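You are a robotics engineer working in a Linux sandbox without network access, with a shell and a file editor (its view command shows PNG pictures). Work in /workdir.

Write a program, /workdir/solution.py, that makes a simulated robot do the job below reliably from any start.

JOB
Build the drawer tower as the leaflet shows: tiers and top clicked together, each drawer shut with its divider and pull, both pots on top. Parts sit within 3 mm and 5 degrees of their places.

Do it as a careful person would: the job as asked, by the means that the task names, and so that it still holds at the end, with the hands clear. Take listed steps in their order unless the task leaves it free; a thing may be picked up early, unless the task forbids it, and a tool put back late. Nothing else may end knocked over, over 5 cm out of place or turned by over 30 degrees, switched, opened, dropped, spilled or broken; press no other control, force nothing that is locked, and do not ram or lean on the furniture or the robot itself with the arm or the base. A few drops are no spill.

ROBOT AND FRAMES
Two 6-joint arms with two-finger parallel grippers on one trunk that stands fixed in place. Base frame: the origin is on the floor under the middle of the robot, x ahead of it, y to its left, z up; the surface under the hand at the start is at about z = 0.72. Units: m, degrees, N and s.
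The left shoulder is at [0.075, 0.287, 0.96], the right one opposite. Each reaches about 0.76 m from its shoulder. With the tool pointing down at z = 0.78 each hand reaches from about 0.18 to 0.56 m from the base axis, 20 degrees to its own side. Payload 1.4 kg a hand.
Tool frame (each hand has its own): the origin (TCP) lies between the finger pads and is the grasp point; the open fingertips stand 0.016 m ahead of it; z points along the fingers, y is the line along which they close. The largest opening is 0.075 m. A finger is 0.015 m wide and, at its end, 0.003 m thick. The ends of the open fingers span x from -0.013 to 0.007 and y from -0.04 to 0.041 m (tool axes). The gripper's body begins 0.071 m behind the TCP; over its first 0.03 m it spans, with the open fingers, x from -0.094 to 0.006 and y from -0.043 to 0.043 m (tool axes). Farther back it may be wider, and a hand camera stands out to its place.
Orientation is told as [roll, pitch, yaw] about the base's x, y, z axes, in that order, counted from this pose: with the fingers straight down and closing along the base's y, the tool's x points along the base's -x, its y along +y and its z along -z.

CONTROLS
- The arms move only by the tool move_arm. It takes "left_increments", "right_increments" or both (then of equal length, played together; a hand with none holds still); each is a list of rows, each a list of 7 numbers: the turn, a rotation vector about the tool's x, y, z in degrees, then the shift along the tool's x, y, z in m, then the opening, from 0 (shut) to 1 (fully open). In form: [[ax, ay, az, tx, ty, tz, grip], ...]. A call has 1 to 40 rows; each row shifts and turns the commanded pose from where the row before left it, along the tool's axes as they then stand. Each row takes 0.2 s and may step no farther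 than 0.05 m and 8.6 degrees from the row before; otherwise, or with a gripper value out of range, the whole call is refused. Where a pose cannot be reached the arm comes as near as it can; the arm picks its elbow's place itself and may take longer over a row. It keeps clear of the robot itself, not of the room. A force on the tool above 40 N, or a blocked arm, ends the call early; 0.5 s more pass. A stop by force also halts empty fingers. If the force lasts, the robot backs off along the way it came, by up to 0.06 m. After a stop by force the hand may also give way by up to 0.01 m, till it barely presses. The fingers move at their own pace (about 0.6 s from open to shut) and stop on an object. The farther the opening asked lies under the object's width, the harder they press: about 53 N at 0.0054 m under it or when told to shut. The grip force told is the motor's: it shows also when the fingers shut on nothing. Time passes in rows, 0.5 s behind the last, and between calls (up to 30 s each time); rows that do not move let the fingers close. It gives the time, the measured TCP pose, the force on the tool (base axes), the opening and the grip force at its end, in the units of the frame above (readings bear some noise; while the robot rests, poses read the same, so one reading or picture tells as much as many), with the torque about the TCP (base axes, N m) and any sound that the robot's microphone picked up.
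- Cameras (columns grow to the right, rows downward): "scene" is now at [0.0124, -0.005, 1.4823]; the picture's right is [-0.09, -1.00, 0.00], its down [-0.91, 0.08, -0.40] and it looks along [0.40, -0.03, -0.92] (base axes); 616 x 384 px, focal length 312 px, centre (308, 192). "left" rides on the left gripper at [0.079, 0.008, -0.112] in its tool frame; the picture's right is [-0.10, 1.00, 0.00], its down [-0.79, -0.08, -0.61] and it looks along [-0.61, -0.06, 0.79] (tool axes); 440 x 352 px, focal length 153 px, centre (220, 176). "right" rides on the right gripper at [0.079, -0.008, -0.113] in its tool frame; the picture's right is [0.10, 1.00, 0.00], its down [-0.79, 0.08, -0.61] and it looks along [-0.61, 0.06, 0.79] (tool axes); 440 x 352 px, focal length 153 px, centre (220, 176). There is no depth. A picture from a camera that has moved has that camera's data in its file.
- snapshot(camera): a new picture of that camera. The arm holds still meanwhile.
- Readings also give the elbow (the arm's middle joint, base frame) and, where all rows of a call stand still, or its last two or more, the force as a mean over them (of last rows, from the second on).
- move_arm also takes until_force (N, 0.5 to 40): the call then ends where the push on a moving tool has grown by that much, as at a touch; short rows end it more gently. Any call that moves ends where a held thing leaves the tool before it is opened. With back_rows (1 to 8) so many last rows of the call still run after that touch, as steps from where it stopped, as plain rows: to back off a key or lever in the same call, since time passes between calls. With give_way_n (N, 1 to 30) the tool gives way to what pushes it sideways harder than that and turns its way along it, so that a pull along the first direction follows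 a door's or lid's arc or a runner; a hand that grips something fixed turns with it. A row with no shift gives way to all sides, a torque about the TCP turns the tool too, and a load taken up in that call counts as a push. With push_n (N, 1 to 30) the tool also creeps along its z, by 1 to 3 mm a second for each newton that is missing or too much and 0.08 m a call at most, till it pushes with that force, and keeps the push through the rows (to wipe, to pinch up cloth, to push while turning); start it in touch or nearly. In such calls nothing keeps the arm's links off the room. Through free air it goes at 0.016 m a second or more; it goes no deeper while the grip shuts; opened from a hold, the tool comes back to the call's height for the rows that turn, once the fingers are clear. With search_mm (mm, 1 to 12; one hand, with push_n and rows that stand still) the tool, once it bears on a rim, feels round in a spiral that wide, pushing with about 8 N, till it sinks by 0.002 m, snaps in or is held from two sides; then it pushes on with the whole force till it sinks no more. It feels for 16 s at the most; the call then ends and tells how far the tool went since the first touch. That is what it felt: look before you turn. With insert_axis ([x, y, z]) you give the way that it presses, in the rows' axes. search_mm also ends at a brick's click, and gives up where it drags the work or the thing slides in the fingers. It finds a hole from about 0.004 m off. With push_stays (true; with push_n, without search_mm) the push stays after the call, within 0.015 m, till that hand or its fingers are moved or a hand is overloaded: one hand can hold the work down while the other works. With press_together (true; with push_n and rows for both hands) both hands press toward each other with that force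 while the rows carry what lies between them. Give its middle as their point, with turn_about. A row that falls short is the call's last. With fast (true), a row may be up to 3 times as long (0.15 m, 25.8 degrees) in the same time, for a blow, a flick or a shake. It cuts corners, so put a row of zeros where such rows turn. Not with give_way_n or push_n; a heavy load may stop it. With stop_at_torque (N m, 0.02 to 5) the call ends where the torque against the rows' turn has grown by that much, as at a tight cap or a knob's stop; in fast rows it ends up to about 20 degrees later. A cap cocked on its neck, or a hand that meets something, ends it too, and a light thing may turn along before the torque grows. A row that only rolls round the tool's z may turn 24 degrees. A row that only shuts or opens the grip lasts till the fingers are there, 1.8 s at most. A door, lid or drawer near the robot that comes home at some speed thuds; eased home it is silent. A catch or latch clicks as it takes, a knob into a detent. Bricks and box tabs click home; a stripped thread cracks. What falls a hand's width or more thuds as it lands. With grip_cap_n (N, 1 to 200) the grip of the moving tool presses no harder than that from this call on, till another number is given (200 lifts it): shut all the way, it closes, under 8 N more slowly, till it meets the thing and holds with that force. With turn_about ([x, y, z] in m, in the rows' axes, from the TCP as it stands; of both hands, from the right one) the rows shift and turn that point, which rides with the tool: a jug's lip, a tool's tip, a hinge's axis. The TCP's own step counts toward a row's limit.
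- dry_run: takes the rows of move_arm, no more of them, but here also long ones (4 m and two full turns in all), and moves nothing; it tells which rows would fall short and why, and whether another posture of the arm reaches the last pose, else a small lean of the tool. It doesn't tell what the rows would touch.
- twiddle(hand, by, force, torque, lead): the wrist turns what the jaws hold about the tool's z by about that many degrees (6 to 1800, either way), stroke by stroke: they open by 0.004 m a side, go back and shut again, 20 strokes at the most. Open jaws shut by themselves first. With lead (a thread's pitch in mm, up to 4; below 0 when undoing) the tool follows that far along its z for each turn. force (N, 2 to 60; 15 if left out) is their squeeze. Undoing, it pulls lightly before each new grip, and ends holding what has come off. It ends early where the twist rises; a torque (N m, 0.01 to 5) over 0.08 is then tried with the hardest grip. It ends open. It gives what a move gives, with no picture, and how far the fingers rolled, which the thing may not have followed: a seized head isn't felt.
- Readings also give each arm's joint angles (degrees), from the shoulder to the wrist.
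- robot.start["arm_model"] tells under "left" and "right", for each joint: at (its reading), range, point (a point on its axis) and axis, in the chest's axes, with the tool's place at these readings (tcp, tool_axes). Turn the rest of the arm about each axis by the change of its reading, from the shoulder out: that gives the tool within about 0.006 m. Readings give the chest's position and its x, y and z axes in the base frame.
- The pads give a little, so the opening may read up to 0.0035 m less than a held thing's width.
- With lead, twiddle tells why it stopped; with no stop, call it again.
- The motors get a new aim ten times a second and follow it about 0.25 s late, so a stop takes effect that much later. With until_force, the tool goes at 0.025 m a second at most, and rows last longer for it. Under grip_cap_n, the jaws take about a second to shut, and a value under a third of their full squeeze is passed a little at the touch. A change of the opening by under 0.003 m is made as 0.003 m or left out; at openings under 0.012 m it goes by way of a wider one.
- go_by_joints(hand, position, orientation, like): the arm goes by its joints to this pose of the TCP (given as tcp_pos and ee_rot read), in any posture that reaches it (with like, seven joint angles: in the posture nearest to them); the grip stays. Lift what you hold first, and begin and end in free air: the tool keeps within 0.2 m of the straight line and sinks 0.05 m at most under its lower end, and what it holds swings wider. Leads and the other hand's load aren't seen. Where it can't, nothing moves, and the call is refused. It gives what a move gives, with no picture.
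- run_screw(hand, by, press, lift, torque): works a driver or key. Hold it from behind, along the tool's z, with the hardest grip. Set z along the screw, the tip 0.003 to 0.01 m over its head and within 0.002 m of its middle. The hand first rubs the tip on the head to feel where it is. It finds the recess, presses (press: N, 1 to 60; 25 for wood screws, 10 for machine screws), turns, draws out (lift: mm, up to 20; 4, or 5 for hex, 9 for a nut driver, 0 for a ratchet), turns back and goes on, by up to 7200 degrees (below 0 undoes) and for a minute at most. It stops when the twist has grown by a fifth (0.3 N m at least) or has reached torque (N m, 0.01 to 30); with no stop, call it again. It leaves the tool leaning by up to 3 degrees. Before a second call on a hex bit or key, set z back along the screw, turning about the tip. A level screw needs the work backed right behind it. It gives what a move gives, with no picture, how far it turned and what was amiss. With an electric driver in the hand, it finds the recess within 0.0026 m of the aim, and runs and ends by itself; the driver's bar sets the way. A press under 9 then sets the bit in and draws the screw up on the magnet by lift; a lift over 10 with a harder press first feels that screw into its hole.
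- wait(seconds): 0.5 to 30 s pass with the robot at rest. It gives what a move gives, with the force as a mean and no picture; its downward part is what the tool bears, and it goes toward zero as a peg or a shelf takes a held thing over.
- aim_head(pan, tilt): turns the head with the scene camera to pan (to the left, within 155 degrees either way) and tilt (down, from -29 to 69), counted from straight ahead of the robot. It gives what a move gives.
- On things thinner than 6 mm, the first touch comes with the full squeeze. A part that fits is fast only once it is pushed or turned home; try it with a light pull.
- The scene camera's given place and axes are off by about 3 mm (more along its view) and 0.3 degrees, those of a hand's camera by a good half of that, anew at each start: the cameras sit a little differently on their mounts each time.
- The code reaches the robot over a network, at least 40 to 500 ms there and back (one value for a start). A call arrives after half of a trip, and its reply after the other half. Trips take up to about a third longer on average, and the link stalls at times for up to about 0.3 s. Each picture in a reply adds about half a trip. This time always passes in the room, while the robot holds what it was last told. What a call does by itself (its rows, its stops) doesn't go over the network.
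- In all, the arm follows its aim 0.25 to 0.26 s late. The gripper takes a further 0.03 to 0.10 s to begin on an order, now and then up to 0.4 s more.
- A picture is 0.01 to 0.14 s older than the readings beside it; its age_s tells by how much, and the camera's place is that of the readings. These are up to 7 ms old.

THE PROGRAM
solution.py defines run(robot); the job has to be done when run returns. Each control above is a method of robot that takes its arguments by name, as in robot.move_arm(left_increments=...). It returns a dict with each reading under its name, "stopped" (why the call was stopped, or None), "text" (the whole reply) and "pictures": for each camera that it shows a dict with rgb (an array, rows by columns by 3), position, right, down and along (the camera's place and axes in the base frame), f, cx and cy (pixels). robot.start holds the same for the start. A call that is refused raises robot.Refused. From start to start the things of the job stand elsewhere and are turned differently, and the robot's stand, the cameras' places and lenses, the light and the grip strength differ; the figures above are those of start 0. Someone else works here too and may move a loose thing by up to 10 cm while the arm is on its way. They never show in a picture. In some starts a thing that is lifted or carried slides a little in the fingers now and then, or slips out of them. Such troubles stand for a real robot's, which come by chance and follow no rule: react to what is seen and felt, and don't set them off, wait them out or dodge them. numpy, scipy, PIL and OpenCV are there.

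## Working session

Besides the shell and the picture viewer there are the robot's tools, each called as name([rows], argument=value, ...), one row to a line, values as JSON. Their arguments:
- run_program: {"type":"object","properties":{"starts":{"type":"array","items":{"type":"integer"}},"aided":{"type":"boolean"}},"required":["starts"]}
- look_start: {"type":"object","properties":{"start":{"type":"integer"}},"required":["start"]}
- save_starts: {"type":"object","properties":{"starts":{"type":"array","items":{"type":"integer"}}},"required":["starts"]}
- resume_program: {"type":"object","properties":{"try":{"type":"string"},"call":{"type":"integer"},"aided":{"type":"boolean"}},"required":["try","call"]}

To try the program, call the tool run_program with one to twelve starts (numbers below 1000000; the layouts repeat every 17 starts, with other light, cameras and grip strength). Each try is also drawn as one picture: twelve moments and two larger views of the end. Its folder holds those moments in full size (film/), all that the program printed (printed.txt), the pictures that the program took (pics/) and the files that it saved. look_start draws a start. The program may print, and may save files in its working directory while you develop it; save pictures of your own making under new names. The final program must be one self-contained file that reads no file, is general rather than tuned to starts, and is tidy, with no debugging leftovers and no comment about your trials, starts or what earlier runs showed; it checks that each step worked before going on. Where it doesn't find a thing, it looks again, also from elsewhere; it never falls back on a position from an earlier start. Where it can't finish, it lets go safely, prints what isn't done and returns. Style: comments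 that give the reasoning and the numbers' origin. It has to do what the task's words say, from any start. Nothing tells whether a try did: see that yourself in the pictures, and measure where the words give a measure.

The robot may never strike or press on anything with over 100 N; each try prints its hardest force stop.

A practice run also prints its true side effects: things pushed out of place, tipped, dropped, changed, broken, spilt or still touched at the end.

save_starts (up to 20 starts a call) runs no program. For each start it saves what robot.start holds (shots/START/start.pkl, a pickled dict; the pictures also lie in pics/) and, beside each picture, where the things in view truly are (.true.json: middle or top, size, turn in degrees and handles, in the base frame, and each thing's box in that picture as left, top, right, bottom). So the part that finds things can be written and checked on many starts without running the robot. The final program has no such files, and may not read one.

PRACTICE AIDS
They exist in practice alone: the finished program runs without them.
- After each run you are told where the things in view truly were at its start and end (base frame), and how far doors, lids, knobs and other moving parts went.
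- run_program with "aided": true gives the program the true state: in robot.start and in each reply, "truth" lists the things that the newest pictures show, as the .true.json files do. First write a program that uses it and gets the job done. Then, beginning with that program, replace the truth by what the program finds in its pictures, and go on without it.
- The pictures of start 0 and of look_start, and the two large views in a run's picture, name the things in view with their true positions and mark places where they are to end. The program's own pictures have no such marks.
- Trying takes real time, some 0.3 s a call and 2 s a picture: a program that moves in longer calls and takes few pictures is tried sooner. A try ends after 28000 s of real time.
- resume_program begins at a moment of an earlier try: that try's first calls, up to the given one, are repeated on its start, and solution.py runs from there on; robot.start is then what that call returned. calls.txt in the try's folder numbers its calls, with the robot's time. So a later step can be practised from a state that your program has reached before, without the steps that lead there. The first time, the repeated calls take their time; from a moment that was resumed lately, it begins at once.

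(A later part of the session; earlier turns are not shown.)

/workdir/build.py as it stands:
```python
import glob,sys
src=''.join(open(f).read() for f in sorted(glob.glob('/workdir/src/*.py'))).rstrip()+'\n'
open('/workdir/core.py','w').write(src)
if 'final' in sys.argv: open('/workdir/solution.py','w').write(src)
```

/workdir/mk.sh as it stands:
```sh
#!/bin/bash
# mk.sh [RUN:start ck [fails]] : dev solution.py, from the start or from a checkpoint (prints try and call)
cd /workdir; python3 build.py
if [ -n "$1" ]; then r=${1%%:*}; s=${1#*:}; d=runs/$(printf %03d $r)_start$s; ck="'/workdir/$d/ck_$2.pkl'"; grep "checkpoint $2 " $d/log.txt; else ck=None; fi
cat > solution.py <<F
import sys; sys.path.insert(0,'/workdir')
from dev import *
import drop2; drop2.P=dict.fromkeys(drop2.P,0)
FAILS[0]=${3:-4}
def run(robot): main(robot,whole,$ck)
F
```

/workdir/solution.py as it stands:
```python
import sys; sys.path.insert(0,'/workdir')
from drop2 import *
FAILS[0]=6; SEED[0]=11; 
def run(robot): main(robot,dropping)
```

```bash
cd /workdir && cat src/30_vision.py
```

```text
# ---------------------------------------------------------------------------------------------
# Vision: the edges of the known shapes are laid over the edges in the pictures.
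# ---------------------------------------------------------------------------------------------

# Each colour as (ln red/green, ln blue/green), which shading leaves alone.
COLOURS = {'board': (-0.21, 0.23), 'purple': (0.13, 0.51), 'pink': (0.51, 0.28), 'teal': (-0.75, -0.04),
           'yellow': (0.14, -1.02), 'blue': (-0.62, 0.56), 'orange': (0.66, -0.88), 'green': (-1.05, -0.96),
           'grey': (-0.02, 0.00), 'wood': (0.20, -0.38)}
EDGE_NOISE = 0.5  # px; several times the grain's effect, as neighbouring points share their errors
EDGE_SLACK = 0.45 * MM  # how far a true edge may lie from the drawn one; it counts from close by
SHAPE_NOISE = spread(0.15, 0.1)  # no picture tells a pose better than the shapes are known
SIZE_NOISE = 0.6 * MM  # of a shape's apparent radius, which is all that tells its distance


def sigmoid(x):
    return 1 / (1 + np.exp(-np.clip(x, -30, 30)))


def lookup(image, pixels, method=cv2.INTER_LINEAR):
    shape = pixels.shape[:-1]
    pixels = pixels.reshape(-1, shape[-1], 2).astype(np.float32)
    values = cv2.remap(image, pixels, None, method, borderMode=cv2.BORDER_REPLICATE)
    return values.reshape(shape + image.shape[2:])


def camera_pose(picture):
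    return pose(picture['position'], squared_up(np.array([picture['right'], picture['down'], picture['along']]).T))


class View:
    """A picture, with the frame of its camera, the hands in it and the share of each colour in each pixel."""

    def __init__(self, picture, frame, hands):
        self.rgb, self.frame = np.asarray(picture['rgb'], np.float32), frame
        self.hands = [(solid, inverse(frame.pose) @ T) for solid, T, _ in hands]
        self.f, self.centre = picture['f'], np.array([picture['cx'], picture['cy']]) - 0.5
        self.smooth = cv2.GaussianBlur(self.rgb, (0, 0), 0.7)
        self.slopes = [cv2.Sobel(self.smooth, -1, *order) / 8 for order in ((1, 0), (0, 1))]
        logs = np.log(self.smooth + 4)
        self.chroma = np.dstack([logs[..., 0] - logs[..., 1], logs[..., 2] - logs[..., 1]])

    def light_on(self, board_pixels):
        """The colour cast and the exposure, from pixels of which most show the board; None if too few do."""
        columns, rows = board_pixels.astype(int).T
        casts, levels, cast = self.chroma[rows, columns] - COLOURS['board'], self.smooth[rows, columns, 1], 0
        for width in (0.22, 0.12, 0.08):
            near = np.linalg.norm(casts - cast, axis=1) < width
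            if near.sum() < 25:
                return None
            cast = np.median(casts[near], 0).astype(np.float32)
        return cast, np.median(levels[near])

    def sort_colours(self, cast, level):
        chroma = self.chroma - cast
        # Gloss bleaches a colour, so it may lie anywhere on a stretch of its line from grey.
        odds = {}
        for name, colour in COLOURS.items():
            colour = np.float32(colour)
            least, most = (1, 1) if name in ('grey', 'wood') else (0.8, 1.2) if name == 'board' else (0.65, 2)
            along = np.clip(chroma @ colour / (colour @ colour), least, most)
            miss = ((chroma - along[..., None] * colour) ** 2).sum(2)
            odds[name] = 1 / (miss + 0.004) ** 3
        total = sum(odds.values())
        self.share = {name: value / total for name, value in odds.items()}
        self.share['grey'] *= sigmoid((self.smooth[..., 1] / level - 0.7) * 12)  # the gripper is grey too, but dark

    @property
    def eye(self):
        return self.frame.pose[:3, 3]

    def local(self, points):
        return (points - self.eye) @ self.frame.pose[:3, :3]

    def project(self, points):
        local = self.local(points)
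        return local[..., :2] / np.maximum(local[..., 2:], 1e-3) * self.f + self.centre

    def rays(self, pixels):
        return unit(np.c_[(pixels - self.centre) / self.f, np.ones(len(pixels))]) @ self.frame.pose[:3, :3].T

    def on_level(self, pixels, z):
        rays = self.rays(pixels)
        return self.eye + rays * (z - self.eye[2]) / np.minimum(rays[:, 2:], -1e-3)

    def pixel_size(self, point):
        return np.linalg.norm(point - self.eye) / self.f

    def inside(self, pixels, border=4):
        return ((pixels > border) & (pixels < np.array(self.rgb.shape[1::-1]) - 1 - border)).all(-1)

    def first_hits(self, pixels, solids):
        """Per pixel: the depth, the index among solids (one past them for a hand) and the normal of the nearest surface."""
        rays, hands = self.rays(pixels), [(solid, self.frame.pose @ T, None) for solid, T in self.hands]
        depth, owner, normal = np.full(len(rays), np.inf), np.full(len(rays), -1), np.zeros((len(rays), 3))
        for index, (solid, T, _) in enumerate(solids + hands):
            offset = carry(T, solid.middle) - self.eye
            near = np.flatnonzero(offset @ offset - (rays @ offset).clip(0) ** 2 < solid.radius ** 2)
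            if len(near):
                d, n = solid.hit(carry(inverse(T), self.eye), rays[near] @ T[:3, :3])
                closer = d < depth[near]
                near = near[closer]
                depth[near], owner[near], normal[near] = d[closer], min(index, len(solids)), n[closer] @ T[:3, :3].T
        return depth, owner, normal


class Edges:
    """The edge points that a view should show of a thing at pose T, among other solids."""

    def __init__(self, view, thing, T, others, most=None):
        self.view, self.thing, self.own = view, thing, view.share[thing.colour]
        shape = thing.shape
        chosen = slice(None, None, max(1, len(shape.points) // most) if most else 1)
        first, second, radius = shape.first[chosen], shape.second[chosen], shape.rounding[chosen, None]
        axis = shape.points[chosen] - radius * (first + second)
        sight = unit(carry(inverse(T), view.eye) - axis)
        a, b = (first * sight).sum(1, keepdims=True), (second * sight).sum(1, keepdims=True)
        # With one face turned away the edge is an outline, which touches the rounding at a tangent;
        # with both in sight it is a crease, seen at the rounding's middle.
        outline = a * b < 0
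        outward = unit(np.where(outline, np.abs(b) * first + np.abs(a) * second, first + second))
        self.points, self.tangents, self.outline = axis + radius * outward, np.cross(first, second), outline[:, 0]
        pixels, self.normals, stretch = self.drawn(T)
        side = ((view.project(carry(T, self.points + 1e-4 * outward)) - pixels) * self.normals).sum(1)
        self.tangents[side < 0] *= -1  # so that each normal in the picture points away from the thing
        self.normals[side < 0] *= -1
        local = view.local(carry(T, self.points))
        reach = np.linalg.norm(local, axis=1)
        keep = (np.maximum(a, b)[:, 0] > 0.02) & (self.outline | (radius[:, 0] < 1 * MM))
        keep &= view.inside(pixels) & (local[:, 2] > 0.02) & (stretch * reach / view.f > 0.3)
        self.slack = np.hypot(1, EDGE_SLACK * view.f / np.maximum(local[:, 2], 0.02))  # the unit of misses, in px
        self.select(keep)
        pixels, reach = pixels[keep], reach[keep]

        solids = [(shape, T, thing.colour)] + others
        probes = pixels[None] + np.array([-2.0, -0.8, 0.8, 2.0, 0.0])[:, None, None] * self.normals
        depth, owner, normal = view.first_hits(probes.reshape(-1, 2), solids)
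        depth, owner, normal = depth.reshape(5, -1), owner.reshape(5, -1), normal.reshape(5, -1, 3)
        same = np.array([colour == thing.colour for _, _, colour in solids] + [False])[owner]
        self.border = self.outline & same[1] & ~same[2] & ~same[3]
        self.alone = np.all([(owner[i] == owner[i + 1]) & (np.linalg.norm(normal[i] - normal[i + 1], axis=1) < 0.6)
                             for i in (0, 2)], 0)
        # What stands in front may lie a little elsewhere than believed, so keep off its borders.
        self.select((depth[4] > reach - 2.5 * MM) & ~((owner > 0) & (depth < reach - 3 * MM)).any(0))

    def __len__(self):
        return len(self.points)

    def select(self, keep):
        for name in ('points', 'tangents', 'normals', 'outline', 'slack', 'border', 'alone'):
            if hasattr(self, name):
                setattr(self, name, getattr(self, name)[keep])

    def drawn(self, T):
        """Where the points fall in the picture, the edges' normals there, and px per m along them."""
        pixels = self.view.project(carry(T, self.points))
        along = self.view.project(carry(T, self.points + 1e-4 * self.tangents)) - pixels
        return pixels, unit(along)[:, ::-1] * (1, -1), np.linalg.norm(along, axis=1) / 1e-4

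    def scores(self, T, shifts):
        """How well the picture bears out pose T with each of many shifts, from 0 to about 1."""
        if len(self) < 4:
            return np.zeros(len(shifts))
        pixels = self.view.project(carry(T, self.points)[:, None] + shifts)
        normals = self.drawn(T)[1][:, None]
        slope = sum(lookup(s, pixels) * normals[..., k, None] for k, s in enumerate(self.view.slopes))
        strength = np.minimum(np.linalg.norm(slope, axis=2) / 8, 1)
        within = lookup(self.own, pixels - 1.5 * normals)
        contrast = (within - lookup(self.own, pixels + 1.5 * normals))[self.border].sum(0) / max(self.border.sum(), 10)
        return 0.6 * contrast + 0.5 * (strength * within).mean(0)

    def measure(self, reach):
        """Finds each point's edge within reach, as the steepest step in colour."""
        pixels, self.normals, _ = self.drawn(self.thing.pose)
        offsets = np.arange(-reach - 0.75, reach + 0.76, 0.25)
        across = self.normals * self.slack[:, None]
        line = pixels[:, None] + offsets[:, None] * across[:, None]
        along = (self.normals[:, ::-1] * (-1, 1))[:, None]
        profile = sum(lookup(self.view.rgb, line + k * along, cv2.INTER_CUBIC) for k in (-1, 0, 1)) / 3
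        steep = np.linalg.norm(profile[:, 4:] - profile[:, :-4], axis=2)
        offsets, line = offsets[3:-3], line[:, 3:-3]
        before, peak, after = steep[:, :-2], steep[:, 1:-1], steep[:, 2:]
        step = 1.5 * self.normals[:, None]
        within, without = lookup(self.own, line - step), lookup(self.own, line + step)
        fitting = np.where(self.border[:, None], within * (1.25 - without), np.maximum(within, without)) + 0.02
        merit = (peak > before) * (peak >= after) * np.minimum(peak, 30) * fitting
        merit *= np.exp(-1.2 * (offsets / reach) ** 2)
        best = np.arange(len(pixels)), merit.argmax(1)
        a, b, c = before[best], peak[best], after[best]
        offset = offsets[best[1]] + 0.125 * (a - c) / np.minimum(a - 2 * b + c, -1e-6)
        self.found = pixels + offset[:, None] * across
        self.weights = (merit[best] > 0) * np.clip((b - 5) / 15, 0, 1) * np.minimum(2 * fitting[best], 1)
        # A thin wall's edges could be taken for each other, so wide searches use the borders alone.
        self.weights *= np.where(self.border, 1, 0.4 if reach < 2 else 0.03) * np.where(self.alone, 1, 0.4)

    def misses(self):
        """The points' misses, and their change with a motion of the thing against the camera."""
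        view, T = self.view, self.thing.pose
        world = carry(T, self.points)
        local, normals = view.local(world), self.normals / self.slack[:, None]
        pull = np.c_[normals, -(normals * local[:, :2]).sum(1) / local[:, 2]] * view.f / local[:, 2:]
        pull = pull @ view.frame.pose[:3, :3].T
        return ((view.project(world) - self.found) * normals).sum(1), np.c_[pull, np.cross(world - T[:3, 3], pull)]

    def hits(self):
        return (np.abs(self.misses()[0]) < 0.9) & (self.weights > 0.04)

    def support(self):
        """The share of the border points that lie on an edge of the right colour."""
        return self.hits()[self.border].sum() / max(self.border.sum(), 1)

    def inner_support(self):
        """The same for all points but those on a thin wall's inner edges, which blur into each other."""
        chosen = self.border | self.alone
        return self.hits()[chosen].sum() / max(chosen.sum(), 1)

    def evidence(self):
        """For comparing poses: points on an edge count for a pose, the others against it."""
        return (self.hits() * (1.5 - np.abs(self.misses()[0])) - 0.5).sum()


def search(view, things, others, pivot, radius, turns, reluctance=0.0):
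    """Tries the things together at a grid of shifts in the pivot's xy plane and at turns about its z;
    the farthest lose the reluctance from their score. Returns the best score and its transform."""
    pitch = 1.5 * view.pixel_size(pivot[:3, 3])
    axis = np.arange(-int(radius / pitch), int(radius / pitch) + 1) * pitch
    shifts = np.array([(x, y, 0) for x in axis for y in axis if np.hypot(x, y) <= radius]) @ pivot[:3, :3].T
    results, drawn_at = [], np.inf
    for angle in turns:
        spin = turned_about(pivot[:3, 3], angle * pivot[:3, 2])
        poses = [spin @ thing.pose for thing in things]
        if abs(angle - drawn_at) > 9 * DEG:
            solids = [(thing.shape, T, thing.colour) for thing, T in zip(things, poses)]
            sets = [Edges(view, thing, poses[i], solids[:i] + solids[i + 1:] + others, 300)
                    for i, thing in enumerate(things)]
            drawn_at = angle
        scores = sum(edges.scores(T, shifts) * len(edges) for edges, T in zip(sets, poses))
        scores = scores / max(1, sum(map(len, sets)))
        scores = scores - reluctance * ((shifts ** 2).sum(1) / radius ** 2 + (angle / max(*turns, DEG)) ** 2)
        results.append((scores.max(), pose(shifts[scores.argmax()]) @ spin))
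    return max(results, key=first_of)


class Patch:
    """Where a view shows a colour, and where that says little: behind the solids, before one of the
    same colour, and before whatever lies beyond the board."""

    def __init__(self, view, colour, solids, off_board):
        rows, columns = view.rgb.shape[:2]
        pixels = np.dstack(np.meshgrid(np.arange(0, columns, 2), np.arange(0, rows, 2))).reshape(-1, 2)
        depth, owner, _ = view.first_hits(pixels, solids)
        vague = np.where(owner < 0, off_board(view.on_level(pixels, BOARD_TOP)) > 0,
                         np.array([other == colour for _, _, other in solids] + [False])[owner])
        self.view, self.known = view, np.c_[np.minimum(depth, 9), vague].reshape(-1, (columns + 1) // 2, 2).astype(np.float32)
        self.gap = cv2.distanceTransform((view.share[colour] < 0.5).astype(np.uint8), cv2.DIST_L2, 5)

    def misfit(self, points):
        """For each row of points: how badly they keep within the patch, and how little of it they fill."""
        pixels, reach = self.view.project(points), np.linalg.norm(points - self.view.eye, axis=-1)
        known = lookup(self.known, pixels / 2, cv2.INTER_NEAREST)
        hidden = (reach > known[..., 0] + 2 * MM) | ~self.view.inside(pixels, 0)
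        size = reach / self.view.f
        outside = np.where(hidden, 0.4, np.log1p(lookup(self.gap, pixels) * size / (2 * MM)) + 0.3 * known[..., 1])
        shown = ~hidden[..., None]
        offsets = (pixels - (pixels * shown).sum(1, keepdims=True) / (shown.sum(1, keepdims=True) + 1e-6)) * size[..., None] * shown
        extent = offsets.swapaxes(1, 2) @ offsets / points.shape[1] + (2 * MM) ** 2 * np.eye(2)
        return outside.mean(1) - 0.2 * np.log(np.linalg.det(extent))


def tumble(patches, shape, middles):
    """Turns the shape any way at each of these places, and jiggles each try, ever more gently, into
    the patches. Returns the best poses that are unlike each other."""
    random, count = np.random.default_rng(0), len(middles)
    points = random.permutation(shape.outline)[:80] - shape.middle
    turns, costs = Rotation.random(count, random).as_matrix(), np.full(count, np.inf)
    starts, middles = middles, middles.copy()
    for size in np.geomspace(0.5, 0.02, 70):
        new_turns = Rotation.from_rotvec(random.normal(0, size, (count, 3)) * random.random((count, 1))).as_matrix() @ turns
        new_middles = middles + random.normal(0, size * (shape.radius / 2 + 0.015), (count, 3)) * random.random((count, 1))
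        world = points @ new_turns.swapaxes(1, 2) + new_middles[:, None]
        new_costs = sum(patch.misfit(world) for patch in patches) + np.maximum(TABLE_TOP - world[..., 2].min(1), 0) / 0.01
        better = (new_costs < costs) & (np.linalg.norm(new_middles - starts, axis=1) < 0.7 * shape.radius + 0.015)
        turns[better], middles[better], costs[better] = new_turns[better], new_middles[better], new_costs[better]
    poses = []
    for i in np.argsort(costs):
        T = pose(middles[i] - turns[i] @ shape.middle, turns[i])
        if len(poses) < 24 and not any(alongside(T, nearest_alike(shape, other, T), 0.4 * shape.radius / MM, 20) for other in poses):
            poses.append(T)
    return poses


def fit(views, things, solids_besides, reach, guesses=None):
    """Updates the belief so that the things' drawn edges lie on the seen ones, sought within a reach (px)
    that shrinks. A guess is a transform that a search found for a thing; it only sets where the fit
    starts. Returns the Edges of each thing in each view."""
    belief = views[0].frame.belief
    prior, covariance = belief.values, belief.covariance
    reaches = [px for px in (6, 4, 3, 2, 1.5, 1) if px <= reach]

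    def update(terms):
        H, g = np.zeros_like(covariance), np.zeros_like(prior)
        for view, thing, stiffness, slope in terms:
            rows = thing.against(view.frame)
            H += rows.T @ stiffness @ rows
            g += rows.T @ slope
        system = np.eye(len(prior)) + covariance @ H
        belief.set(prior + np.linalg.solve(system, covariance @ (H @ (belief.values - prior) - g)))
        return system

    if guesses:
        stiffness = np.diag(spread(1, 1) ** -2)
        update([(views[0], thing, stiffness, -stiffness @ motion_to(guess @ thing.pose, thing.pose))
                for thing, guess in guesses.items()])
    for stage, reach in enumerate(reaches):
        if stage in (0, len(reaches) - 2):
            sets = [Edges(view, thing, thing.pose, solids_besides([thing])) for view in views for thing in things]
            sets = [edges for edges in sets if len(edges)]
        for edges in sets:
            edges.measure(reach)
        for softness in (0.6, 0.3, 0.25):
            terms = []
            for edges in sets:
                miss, rows = edges.misses()
                weighted = rows.T * edges.weights / (1 + (miss / (softness * reach)) ** 2) / EDGE_NOISE ** 2
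                depth = np.r_[edges.thing.pose[:3, 3] - edges.view.eye, 0, 0, 0] * SIZE_NOISE / edges.thing.shape.radius
                damping = np.linalg.inv(np.eye(6) + weighted @ rows @ (np.diag(SHAPE_NOISE ** 2) + np.outer(depth, depth)))
                terms.append((edges.view, edges.thing, damping @ weighted @ rows, damping @ weighted @ miss))
            system = update(terms)
    posterior = np.linalg.solve(system, covariance)
    belief.covariance = (posterior + posterior.T) / 2
    return sets
```

```bash
cd /workdir && ./mk.sh 54:11 r608 4 && cat solution.py && cat dev.py | head -150
```

```text
== checkpoint r608 call 608 t=1099 real 1321
import sys; sys.path.insert(0,'/workdir')
from dev import *
import drop2; drop2.P=dict.fromkeys(drop2.P,0)
FAILS[0]=4
def run(robot): main(robot,whole,'/workdir/runs/054_start11/ck_r608.pkl')
"""dev harness: logging robot, checkpoints, overlays"""
import os,sys,glob,traceback
from dv import *
import core
class Log:
    def __init__(s,robot,n=0): s.r=robot; s.n=n; s.start=robot.start; s.Refused=robot.Refused; s.truth=robot.start.get('truth'); s.calls=[]; s.clock=0; s.loud=False; s.npic=0; s.meta=[]
    def __getattr__(s,name):
        def call(**kw):
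            r=getattr(s.r,name)(**kw); s.n+=1
            if name=='snapshot': s.truth=r.get('truth'); s.npic+=1
            if 'clock' in r: s.clock=r['clock']
            s.last=r; s.calls.append((s.n,name,kw,{k:v for k,v in r.items() if k!='pictures'}))
            extra=[l for l in r.get('text','').split('\n') if l and not l.startswith(('left_','right_','clock','chest','head','left joints','right joints'))] if name not in('snapshot','dry_run') else []
            if extra or r.get('stopped'): print('!! [%d t=%.0f %s]'%(s.n,s.clock,name),r.get('stopped'),'|'.join(extra)[:400])
            return r
        return call
NAMES={id(v):k for k,v in vars(core).items() if isinstance(v,(Solid,Joint))}
def save(job,name):
    class P(pickle.Pickler):
        def persistent_id(s,o): return 'robot' if isinstance(o,Log) else 'Setback' if o is job.mishaps else NAMES.get(id(o))
    n=job.bench.robot.n; P(open('ck_%s.pkl'%name,'wb')).dump((n,job)); print('== checkpoint',name,'call',n,'t=%.0f'%job.bench.robot.clock,'real %.0f'%(time.time()-T0))
def load(path,robot=None):
    log=Log(robot) if robot else None
    class U(pickle.Unpickler):
        def persistent_load(s,k): return log if k=='robot' else getattr(core,k)
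    n,job=U(open(path,'rb')).load()
    if log: log.n=n
    job.planner=Planner(job.bench); job.bench.fixed=[(PLATE,np.eye(4),None)]+job.bench.fixed[1:]
    for a in job.bench.arms: a.hand.__dict__.setdefault('barred',[]); a.__dict__.setdefault('snaps',0); a.__dict__.setdefault('shunned',[]); a.__dict__.setdefault('bound_for',a.hand.angles)
    for t in job.bench.things: t.__dict__.setdefault('tries',0); t.__dict__.setdefault('lead',0); t.__dict__.setdefault('losses',0)
    job.mishaps=(Setback,robot.Refused) if robot else (Setback,)
    return job
VERB=[True]; FAILS=[4]; T0=time.time()
def nm(x): return x.name.replace(' ','_')
_observe=Bench.observe
def observe(s,view,wanted=(),besides=()):
    t=time.time(); loc={w:w.local for w in wanted}; sets=_observe(s,view,wanted,besides); r=s.robot
    jump=[(nm(w),(motion_to(w.local,loc[w])/SC).round(1)) for w in wanted if np.abs(motion_to(w.local,loc[w])/SC).max()>2.5]
    if VERB[0]:
        print('  look %d %.1fs'%(r.n,time.time()-t),' '.join('%s:%d/%.2f/%.2f'%(nm(x),e.border.sum(),e.support(),e.hits().mean()) for x,e in sets.items()),*['LOST:'+nm(w) for w in wanted if w not in sets],*['JUMP %s %s'%j for j in jump])
    os.makedirs('ov',exist_ok=True); cv2.imwrite('ov/%04d.jpg'%r.n,overlay(view,list(sets.values())+edges_of(s,view,[w for w in wanted if w not in sets]),2,crop=False,flip=view.frame is not s.head),[1,90])
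    os.makedirs('raw',exist_ok=True); cv2.imwrite('raw/%04d.png'%r.n,view.rgb[:,:,::-1].astype(np.uint8))
    r.meta.append(dict(n=r.n,f=view.f,centre=view.centre,cam=view.frame.pose,light=s.light[view.frame],truth=r.truth,seen=[s.things.index(t) for t in sets],
        things=[(t.pose,t.found,isinstance(t.carrier,Hand)) for t in s.things],hands=[(a.hand.pose,a.reading('gripper_width')) for a in s.arms]))
    return sets
Bench.observe=observe
def rep(arm,tool,tag=''):
    print('  ',tag,'n=%d'%arm.robot.n,'off',(motion_to(arm.hand.pose,tool)/SC).round(1),'F',arm.reading('wrist_force'),'w',arm.reading('gripper_width'))
def truerel(j,thing,carrier,seat):
    tr=j.bench.robot.truth
    if not tr: return ''
    def T(th):
        m=carry(th.pose,th.shape.middle); c=[t for t in tr if KIND.get(t['name']) is th.shape and np.linalg.norm(m-t['centre'])<.025]
        if not c: return None,0
        t=min(c,key=lambda t:np.linalg.norm(m-t['centre'])); return upright(*(np.array(t['centre'])-Z*th.shape.middle[2]),t['yaw']*DEG),t['tilt']
    (A,ta),(B,tb)=T(carrier),T(thing)
    if A is None or B is None: return 'true ?'
    m=motion_to(inverse(A@seat)@B,np.eye(4))/SC; p=thing.shape.period/DEG
    return 'true %s tilt %d'%(np.r_[m[:3],(m[5]+p/2)%p-p/2].round(1),tb)
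def hook(cls,name,after=None,before=None):
    f=getattr(cls,name)
    def g(*a,**k):
        pre=before(*a,**k) if before else None
        r=f(*a,**k)
        if after: after(r,*a,**k)
        return r
    setattr(cls,name,g)
hook(Job,'insert',lambda r,j,arm,c,joint,side,sweep:print(' insert',nm(arm.held),side*sweep,'OK' if r else 'FAILED',(j.offset(arm.held,c,joint.seat)/SC).round(1),truerel(j,arm.held,c,joint.seat)))
hook(Job,'build_in',lambda r,j,t,c,joint:print(' built',nm(t),(j.offset(t,c,joint.seat)/SC).round(1),truerel(j,t,c,joint.seat)),lambda j,t,c,joint:print('STEP',nm(t),t.pose[:2,3],'n=%d'%j.bench.robot.n))
hook(Job,'grasp',lambda r,j,arm,t,g,skew:print(' grasp',nm(t),arm.side,'skew %s'%(skew/DEG)*bool(skew.any()),(g.pose[:3,3]/MM).round(),'x',g.pose[:3,0].round(1),'w %.1f'%(arm.reading('gripper_width')/MM),'n=%d'%j.bench.robot.n))
hook(Job,'put_down',None,lambda j,arm,goal:print(' put_down',nm(arm.held),goal[:2,3]))
hook(Bench,'survey',lambda r,b,v,things,*a:print(' survey n=%d'%b.robot.n,len(things),'wanted; not met:',[nm(t) for t in things if t not in r]))
hook(Bench,'moved_things',lambda r,b,v,th:r and print(' MOVED n=%d'%b.robot.n,'head' if v.frame is b.head else 'hand',[(nm(t),min([np.linalg.norm(carry(t.pose,t.shape.middle)-x['centre']).round(3) for x in b.robot.truth or [] if KIND.get(x['name']) is t.shape],default=None)) for t in r]))
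def main(robot,f,ck=None):
    job=load(ck,robot) if ck else None
    log=job.bench.robot if ck else Log(robot)
    pickle.dump(robot.start,open('start.pkl','wb')); out=sys.stdout; sys.stdout=open('log.txt','w',buffering=1)
    try: f(job or Job(log))
    except Exception: traceback.print_exc(file=sys.stdout); traceback.print_exc(file=out,limit=-1)
    sys.stdout=out
    pickle.dump(log.calls,open('calls.pkl','wb')); pickle.dump(log.meta,open('meta.pkl','wb'))
hook(Job,'shut',lambda r,j,p:print(' shut ok',drawers(j)),lambda j,p:print(' shut',p.pose[2,3].round(3)))
hook(Job,'click',lambda r,j,t:print(' clicked',nm(t)))
def drawers(j): return [('%.1f'%(j.offset(d,d.carrier,DRAWER_JOINT.seat)[1]/MM),truerel(j,d,d.carrier,DRAWER_JOINT.seat)) for d in sorted(j.bench.drawers,key=lambda d:d.pose[2,3]) if d.built]
def _route(r,p,arm,goal):
    if r is None: p.bench.last_goal=(arm.side,goal)
hook(Planner,'route',_route)
def guarded(name):
    f=getattr(Job,name)
    def g(j):
        n=sum(t.built for t in j.bench.things); fresh=j.site is None
        try: r=f(j)
        except j.mishaps as e:
            print('SETBACK n=%d'%j.bench.robot.n,e,[f.name for f in traceback.extract_tb(e.__traceback__) if f.name!='g']); j.bad=True; save(j,'b%d'%j.bench.robot.n); raise
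        j.bad=False
        if fresh and name=='advance': save(j,'stock')
        if sum(t.built for t in j.bench.things)>n: save(j,'s%d'%n)
        return r
    setattr(Job,name,g)
guarded('advance'); guarded('recover')
def whole(j):
    core.PATIENCE=FAILS[0]
    if getattr(j,'bad',False):
        try: j.recover()
        except j.mishaps: pass
    j.work(); j.leave(); print('UNDONE %s'%j.left_undone() if j.left_undone() else 'DONE')
```

resume_program(try="054_start11", call=608, aided=true)

```text
start 11: the program ran to its end; ended at 1222 s after 59 calls; force stops 0; side effects: none; picture: runs/055_start11/film.png
truly, at the start (base frame, m): drawer tier middle [0.518, 0.03, 0.751], turned -91.0 degrees; drawer pull middle [0.329, -0.319, 0.736], turned -27.0 degrees; small drawer middle [0.367, 0.232, 0.743], turned -172.0 degrees; drawer divider middle [0.57, -0.27, 0.741], turned -91.0 degrees; drawer pull middle [0.424, -0.258, 0.736], turned -111.0 degrees; small drawer middle [0.343, -0.023, 0.743], turned -87.0 degrees; drawer divider middle [0.518, -0.27, 0.741], turned -91.0 degrees; drawer divider middle [0.466, -0.269, 0.741], turned -91.0 degrees; drawer pull middle [0.29, -0.206, 0.736], turned -8.0 degrees; small drawer middle [0.377, 0.382, 0.743], turned -24.0 degrees; pen cup middle [0.326, -0.15, 0.756], turned -145.0 degrees; clip pot middle [0.361, 0.13, 0.743], turned 80.0 degrees; drawer tier middle [0.632, 0.357, 0.751], turned -40.0 degrees; drawer tier middle [0.544, 0.176, 0.751], turned -37.0 degrees; top tray middle [0.515, -0.124, 0.736], turned 146.0 degrees; work board middle [0.448, 0.031, 0.727], turned -91.0 degrees
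truly, at the end (base frame, m): drawer tier middle [0.361, -0.014, 0.751], turned -45.0 degrees; drawer pull middle [0.313, -0.06, 0.846], turned -45.0 degrees; small drawer middle [0.36, -0.015, 0.75], turned -45.0 degrees; drawer divider middle [0.368, -0.006, 0.84], turned 135.0 degrees; drawer pull middle [0.314, -0.061, 0.802], turned -45.0 degrees; small drawer middle [0.36, -0.015, 0.795], turned -45.0 degrees; drawer divider middle [0.368, -0.007, 0.796], turned -46.0 degrees; drawer divider middle [0.369, -0.006, 0.752], turned -45.0 degrees; drawer pull middle [0.314, -0.061, 0.757], turned -45.0 degrees; small drawer middle [0.359, -0.015, 0.839], turned -45.0 degrees; pen cup middle [0.366, 0.02, 0.898], turned -105.0 degrees; clip pot middle [0.355, -0.048, 0.885], turned 135.0 degrees; drawer tier middle [0.361, -0.014, 0.795], turned -45.0 degrees; drawer tier middle [0.361, -0.014, 0.839], turned -45.0 degrees; top tray middle [0.361, -0.014, 0.869], turned -45.0 degrees
```

```bash
cd /workdir && grep -v '^  look' runs/055_start11/log.txt | cut -c1-170 | head -40; cat t24.out
```

```text
== checkpoint r609 call 609 t=0 real 917
SETBACK n=613 the pen cup lies the other way round ['advance', 'rescue', 'fetch', 'take', 'examine']
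== checkpoint b613 call 613 t=1105 real 928
Setback: the pen cup lies the other way round
== checkpoint r617 call 617 t=1111 real 936
 grasp pen_cup right  [ 0.  6. 35.] x [ 0.   0.6 -0.8] w 42.4 n=623
 put_down pen_cup [ 0.4   -0.206]
 survey n=635 0 wanted; not met: []
 LOCATE n=641 pen_cup views 4 found True fallen False tilt 0 true tilt 0 z 30 err [ 3. -4.  0.]
 RESCUED pen_cup
STEP pen_cup [ 0.399 -0.208] n=642
 grasp pen_cup right  [ 4.  0. 53.] x [ 1.   0.  -0.3] w 41.8 n=648
 insert pen_cup 1 OK [ 0.4  1.1 -1.1  0.2 -0.1  0. ] true [-0.5 -0.4  0.5 -0. ] tilt 0
 built pen_cup [-0.2  0.  -0.   0.  -0.   0. ] true [-0.5 -0.4  0.5 -0. ] tilt 0
== checkpoint s14 call 659 t=1202 real 1083
 shut 0.836
 shut ok [('0.1', 'true [-0.   0.1 -0.2  0. ] tilt 0'), ('0.6', 'true [-0.   0.1  0.8  0. ] tilt 0'), ('-0.3', 'true [-0.7 -0.6  0.8  0. ] tilt 0')]
 shut 0.792
 shut ok [('0.6', 'true [-0.   0.1 -0.2  0. ] tilt 0'), ('1.5', 'true [-0.   0.1  0.8  0. ] tilt 0'), ('0.7', 'true [-0.7 -0.6  0.8  0. ] tilt 0')]
 shut 0.747
 shut ok [('0.5', 'true [-0.   0.1 -0.2  0. ] tilt 0'), ('1.1', 'true [-0.   0.1  0.8  0. ] tilt 0'), ('0.7', 'true [-0.7 -0.6  0.8  0. ] tilt 0')]
DONE
0/0 ok 60s dra:Rv pot:Lv pur:Lv | pul:Rv dra:Lv
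1/0 ok 62s dra:Rv pot:Rv pur:Lv | pul:R~0,-14v dra:Lv
2/0 ok 52s dra:Rv pur:Lv | dra:Lv tra:R~14,0
3/0 ok 58s dra:Rv pot:Lv pur:Rv | dra:Lv
4/0 ok 56s dra:Rv pul:Lv pur:Lv |
5/0 ok 60s dra:Rv pur:Lv | dra:Rv
6/0 ok 54s dra:Rv pur:Rv | pot:L~0,14
7/0 ok 64s dra:Rv pur:Lv | dra:Lv dra:Lv pul:R~0,14v
8/0 ok 55s dra:Rv pot:Rv pur:Rv |
9/0 ok 55s dra:Rv pur:Lv | dra:Lv
10/0 ok 57s dra:Rv pot:Lv pur:Lv |
11/0 ok 58s dra:Rv pur:Lv | dra:Lv
12/0 ok 65s dra:Rv pul:Rv pur:Lv | dra:Lv
13/0 ok 61s dra:Rv pot:Rv pur:Rv | dra:Lv
14/0 ok 57s dra:Rv pul:Lv pur:Lv |
15/0 ok 43s dra:Rv pot:Rv pur:Rv | div:R~14,0 tra:Rv
16/0 ok 69s dra:Rv cup:Rv tra:Rv pul:Rv pur:Lv | dra:Lv pul:Rv dra:Lv
0/1 ok 61s dra:Rv pot:Lv pur:Rv | pul:Rv dra:Lv
1/1 ok 65s dra:Rv pur:Lv | dra:Lv dra:Lv pul:R~0,14v
2/1 ok 53s dra:Rv pur:Lv |
3/1 ok 56s dra:Lv pot:Rv pur:Lv |
4/1 ok 59s dra:Lv pul:Rv pur:Lv | tra:R~14,0
5/1 ok 66s dra:Rv pur:Lv | dra:Lv dra:Lv pul:Rv
6/1 ok 66s dra:Rv pot:Lv pur:Lv | dra:Lv pul:Rv
7/1 ok 65s dra:Rv pur:Lv | dra:Lv dra:Lv pul:Rv
8/1 ok 57s dra:Lv dra:Rv pot:Rv pur:Rv |
9/1 ok 51s dra:Rv pur:Lv |
10/1 ok 66s dra:Rv pot:Lv pur:Lv | pul:Rv dra:Lv
11/1 ok 54s dra:Rv pur:Lv | tra:Rv
12/1 ok 60s dra:Rv pur:Rv | dra:Lv
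13/1 ok 58s dra:Rv pot:Rv pur:Rv | dra:Lv
14/1 ok 63s dra:Rv pul:Rv pul:Lv pur:Lv |
15/1 ok 46s dra:Rv pot:Lv pur:Rv | tea:Lv div:R~14,0
16/1 ok 62s dra:Rv pur:Lv | cup:Rv pul:Rv tra:R~14,0
```

View /workdir/runs/055_start11/film.png

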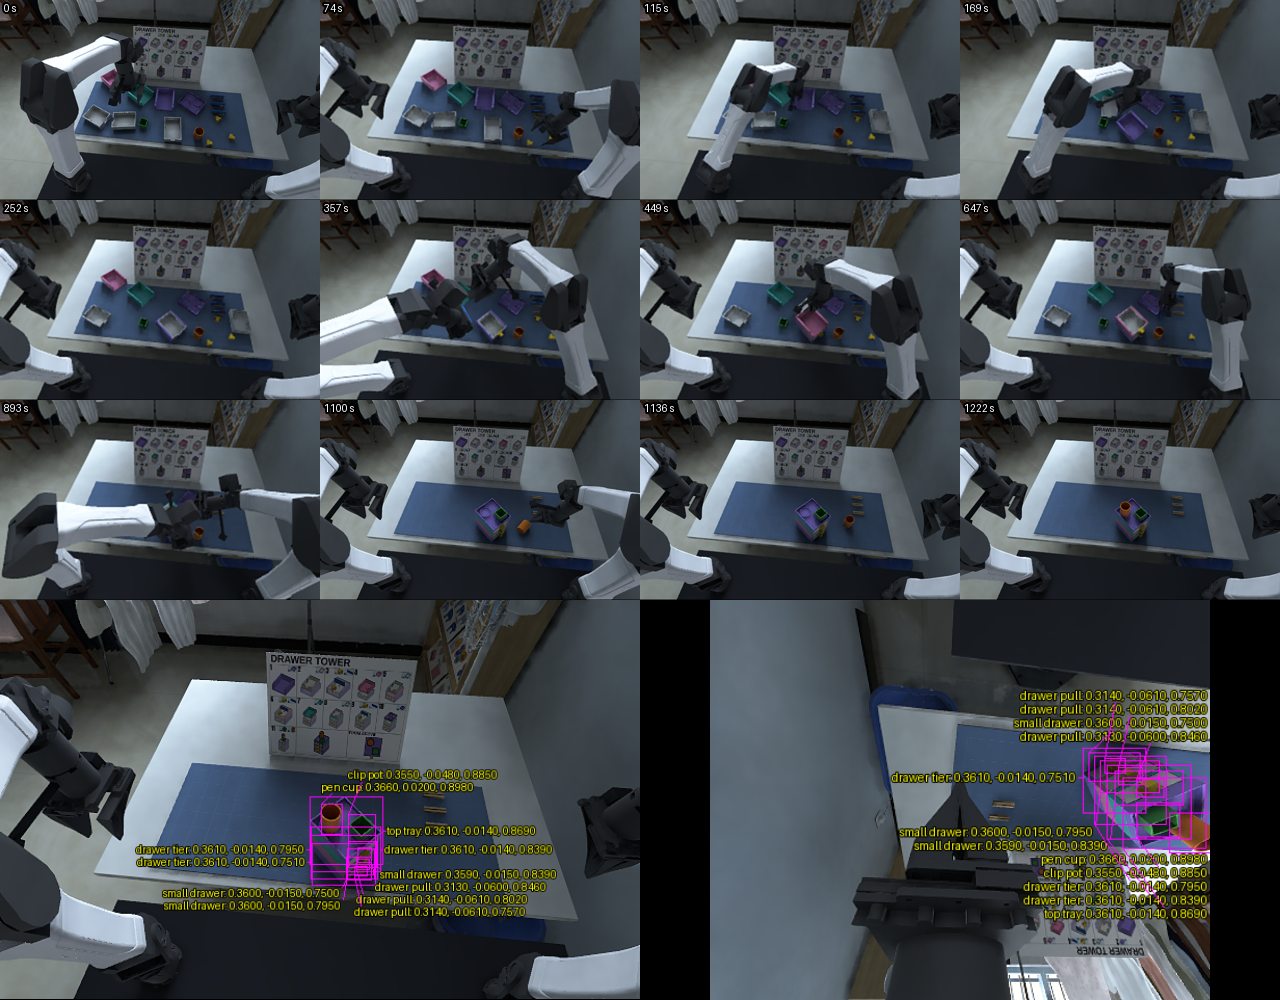

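```bash
cd /workdir && ./mk.sh 54:10 b368 6
```

```text
== checkpoint b368 call 368 t=765 real 905
```

resume_program(try="054_start10", call=368, aided=true)

```text
start 10: the program ran to its end; ended at 1157 s after 206 calls; force stops 0; side effects: none; picture: runs/056_start10/film.png
truly, at the start (base frame, m): drawer tier middle [0.482, 0.001, 0.751], turned -90.0 degrees; drawer pull middle [0.34, -0.219, 0.736], turned -117.0 degrees; small drawer middle [0.307, 0.148, 0.743], turned 4.0 degrees; drawer divider middle [0.537, -0.299, 0.741], turned -90.0 degrees; drawer pull middle [0.372, -0.168, 0.736], turned 23.0 degrees; small drawer middle [0.337, -0.056, 0.743], turned -89.0 degrees; drawer divider middle [0.485, -0.299, 0.741], turned -90.0 degrees; drawer divider middle [0.433, -0.299, 0.741], turned -90.0 degrees; drawer pull middle [0.274, -0.347, 0.736], turned -132.0 degrees; small drawer middle [0.318, 0.376, 0.743], turned 78.0 degrees; pen cup middle [0.276, -0.199, 0.756], turned -115.0 degrees; clip pot middle [0.322, 0.028, 0.743], turned -86.0 degrees; drawer tier middle [0.561, 0.362, 0.751], turned 161.0 degrees; drawer tier middle [0.498, 0.156, 0.751], turned -86.0 degrees; top tray middle [0.507, -0.18, 0.736], turned -94.0 degrees; work board middle [0.412, 0.001, 0.727], turned -90.0 degrees
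truly, at the end (base frame, m): drawer tier middle [0.34, -0.016, 0.751], turned -45.0 degrees; drawer pull middle [0.292, -0.063, 0.802], turned -45.0 degrees; small drawer middle [0.339, -0.017, 0.75], turned -45.0 degrees; drawer pull middle [0.292, -0.063, 0.757], turned -45.0 degrees; small drawer middle [0.339, -0.017, 0.795], turned -45.0 degrees; drawer pull middle [0.293, -0.063, 0.846], turned -45.0 degrees; small drawer middle [0.339, -0.017, 0.839], turned -45.0 degrees; pen cup middle [0.346, 0.018, 0.898], turned -160.0 degrees; clip pot middle [0.334, -0.05, 0.885], turned 46.0 degrees; drawer tier middle [0.34, -0.016, 0.795], turned -45.0 degrees; drawer tier middle [0.34, -0.016, 0.839], turned -45.0 degrees; top tray middle [0.34, -0.016, 0.869], turned -45.0 degrees
```

```bash
cd /workdir && grep -v '^  look' runs/056_start10/log.txt | cut -c1-170 | head -30; tail -1 runs/056_start10/log.txt; python3 build.py final; awk 'length>130' solution.py | wc -l; awk '{print length}' solution.py | sort -n | tail -5; python3 -m pyflakes solution.py 2>&1 | head; grep -nEi 'start [0-9]|run [0-9]|trial|debug|truth|open\(|pickle|imwrite|TODO|earlier|tried|showed' solution.py
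```

```text
== checkpoint r372 call 372 t=774 real 836
 grasp teal_tier left skew [14.  0.] [-48.  11.  35.] x [ 0.  -0.7 -0.7] w 8.6 n=380
 put_down teal_tier [0.313 0.175]
 RESCUED teal_tier
STEP teal_tier [0.313 0.174] n=392
 grasp teal_tier left  [-48. -12.  35.] x [ 0. -1.  0.] w 8.4 n=398
 insert teal_tier 1 OK [-0.4 -0.1  1.4 -0.3 -0.2  0.1] true [0. 0. 2. 0.] tilt 0
 built teal_tier [-0.   0.1  0.6 -0.  -0.1  0. ] true [0. 0. 2. 0.] tilt 0
== checkpoint s8 call 411 t=845 real 956
!! [417 t=860 move_arm] None heard: snap
 clicked teal_tier
STEP drawer [0.32  0.375] n=419
 grasp drawer left  [-22. -58.  31.] x [-1.  0.  0.] w 1.9 n=425
 insert drawer -1 OK [-0.  -0.4  0.3 -0.2  0.2 -0.1] true [0.  0.1 1.8 0. ] tilt 1
 built drawer [-0.1 -0.6 -0.   0.   0.  -0.1] true [-0.7 -0.6  0.8  0. ] tilt 0
== checkpoint s9 call 439 t=906 real 1031
STEP pull [ 0.278 -0.349] n=440
 grasp pull right  [ 4.  0. 21.] x [ 1.   0.  -0.3] w 23.5 n=447
 insert pull 1 OK [-0.8  0.4 -1.  -0.2  0.5 -0.5] true [-0.  -0.2 -0.8  0. ] tilt 1
 built pull [-0.   0.1 -0.4  1.8  0.  -0.6] true [-0.  -0.2 -0.8  0. ] tilt 3
== checkpoint s10 call 462 t=945 real 1076
STEP divider [ 0.539 -0.3  ] n=463
 grasp divider right  [-8.  0. 33.] x [-1.  0.  0.] w 1.9 n=474
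 insert divider 1 OK [-0.1  0.3 -0.9 -0.1  0.1  0.2] true [-0.  -0.7 -0.5  0. ] tilt 0
 built divider [ 0.   0.2 -0.   0.   0.   0.2] true [-0.  -0.7 -0.5  0. ] tilt 0
== checkpoint s11 call 486 t=984 real 1117
STEP top_tray [ 0.51  -0.182] n=487
 grasp top_tray right  [-50. -24.  27.] x [ 0. -1.  0.] w 1.9 n=496
 insert top_tray 1 OK [-0.3  0.2  0.9  0.2  0.2 -0.2] true [0.  0.  1.5 0. ] tilt 0
 built top_tray [-0.   0.   0.4 -0.  -0.  -0. ] true [0.  0.  1.5 0. ] tilt 0
DONE
16
137
137
137
140
142
python3.13: No module named pyflakes
792:    turn of the arm's foot. The deviations are those that pictures of the parts showed between arms."""
958:            with contextlib.suppress(self.robot.Refused):  # as at a joint's limit; it is tried again before the next way
1705:        nothing has been touched, and another way is tried."""
```

```bash
cd /workdir && cp -r src src_056 && awk 'length>130 {print FILENAME":"FNR": "$0}' src/*.py; python3 - <<'E'
import ast,re,collections
s=open('/workdir/solution.py').read(); t=ast.parse(s)
words=collections.Counter(re.findall(r'[A-Za-z_]\w*',re.sub(r'#.*','',s)))
names=set()
for n in ast.walk(t):
    if isinstance(n,(ast.FunctionDef,ast.ClassDef)): names.add(n.name)
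    if isinstance(n,ast.Name) and isinstance(n.ctx,ast.Store): names.add(n.id)
    if isinstance(n,ast.Attribute) and isinstance(n.ctx,ast.Store): names.add(n.attr)
    if isinstance(n,ast.alias): names.add(n.asname or n.name)
print('once:',[n for n in names if words[n]<2])
# unused locals / args
for f in ast.walk(t):
    if isinstance(f,ast.FunctionDef):
        st={n.id for n in ast.walk(f) if isinstance(n,ast.Name) and isinstance(n.ctx,ast.Store)}|{a.arg for a in f.args.args}
        ld={n.id for n in ast.walk(f) if isinstance(n,ast.Name) and isinstance(n.ctx,ast.Load)}
        u=st-ld-{'_','self'}
        if u: print(f.name,u)
E
```

```text
src/30_vision.py:264:         offsets = (pixels - (pixels * shown).sum(1, keepdims=True) / (shown.sum(1, keepdims=True) + 1e-6)) * size[..., None] * shown
src/30_vision.py:286:         if len(poses) < 24 and not any(alongside(T, nearest_alike(shape, other, T), 0.4 * shape.radius / MM, 20) for other in poses):
src/50_bench.py:202:         return any(np.linalg.norm(carry(other.pose, other.shape.middle) - middle) < share * (thing.shape.radius + other.shape.radius)
src/50_bench.py:273:         marks += [thing for thing in self.drawers if thing.found and (thing.built or not thing.carrier) and thing.carrier not in covered]
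src/60_planner.py:14: WAYS_UP = sorted(itertools.product([0 * Z, *circle(0.025, 0, 8), *circle(0.06, 0, 8), *circle(0.12, 0, 8)], np.radians([0, 12, 24, 36])),
src/60_planner.py:61:     for (spot, cost), end, face, lean, short in itertools.product(((32, 6), (38, 7), (8, 20), (-8, 20)), (1, -1), (1, -1), LEANS[:3], (2, 6)):
src/60_planner.py:336:             if np.isfinite(costs[i, k]) and all(clearance(carry(poses[i] @ grasp.pose, gripper_skin(grasp.opening)), obstacles) > 0.025
src/60_planner.py:360:                 if gap < min(0.012, *(trunk_room + gained)) or clearance(carry(T, points), obstacles) < min(0.02, *(room + gained)):
src/70_handling.py:107:             costs = [cost + 0.5 * (arm in self.parked) - 1.5 * min((np.linalg.norm(angles - other) for other in visited), default=0)
src/70_handling.py:148:             bench.survey(view, [thing for thing in missing() if thing.losses < 2], 0.12)  # from afar, a fallen part may seem to stand
src/70_handling.py:197:         thing.examined = (score > 0.7 * FAIR_SCORE and bench.adopt(view, thing, T, 0.3)) or bool(bench.survey(view, [thing], 0.12))
src/80_job.py:44:                       [(-2.8, 0, 37, 0, 7), (-2.8, 0, 26.5, 0, 7), (4.5, 0, 26.5, 0, 7), (3.5, 0.5, 22, 0, 2), (1.5, 1.5, 17, 0, 0)],
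src/80_job.py:49:                    + [(r * np.cos(r * 5), r * np.sin(r * 5), 4.5 - r, 0, 0) for r in np.arange(1.5, 4.2, 0.2)] + [(0, 0, -1.5, 0, 0)],
src/80_job.py:52:                   [(-2.5, -2.5, 12, -9, 9), (-2.5, -2.5, 1.5, -9, 9), (3.5, 3.5, 1.5, -9, 9), (3.5, 3.5, 0, -2, 2), (0, 0, -2, 0, 0)],
src/80_job.py:265:         for side, lean, roll in itertools.product(np.radians([0, 35, -35, 60, -60]), np.radians([25, 40, 55]), np.arange(12) * 30 * DEG):
src/80_job.py:422:                 + [f'the {thing.name} was not heard to click' for thing in (*bench.tiers[1:], bench.tray) if thing.built and not thing.home]
once: ['run', '__len__']
```

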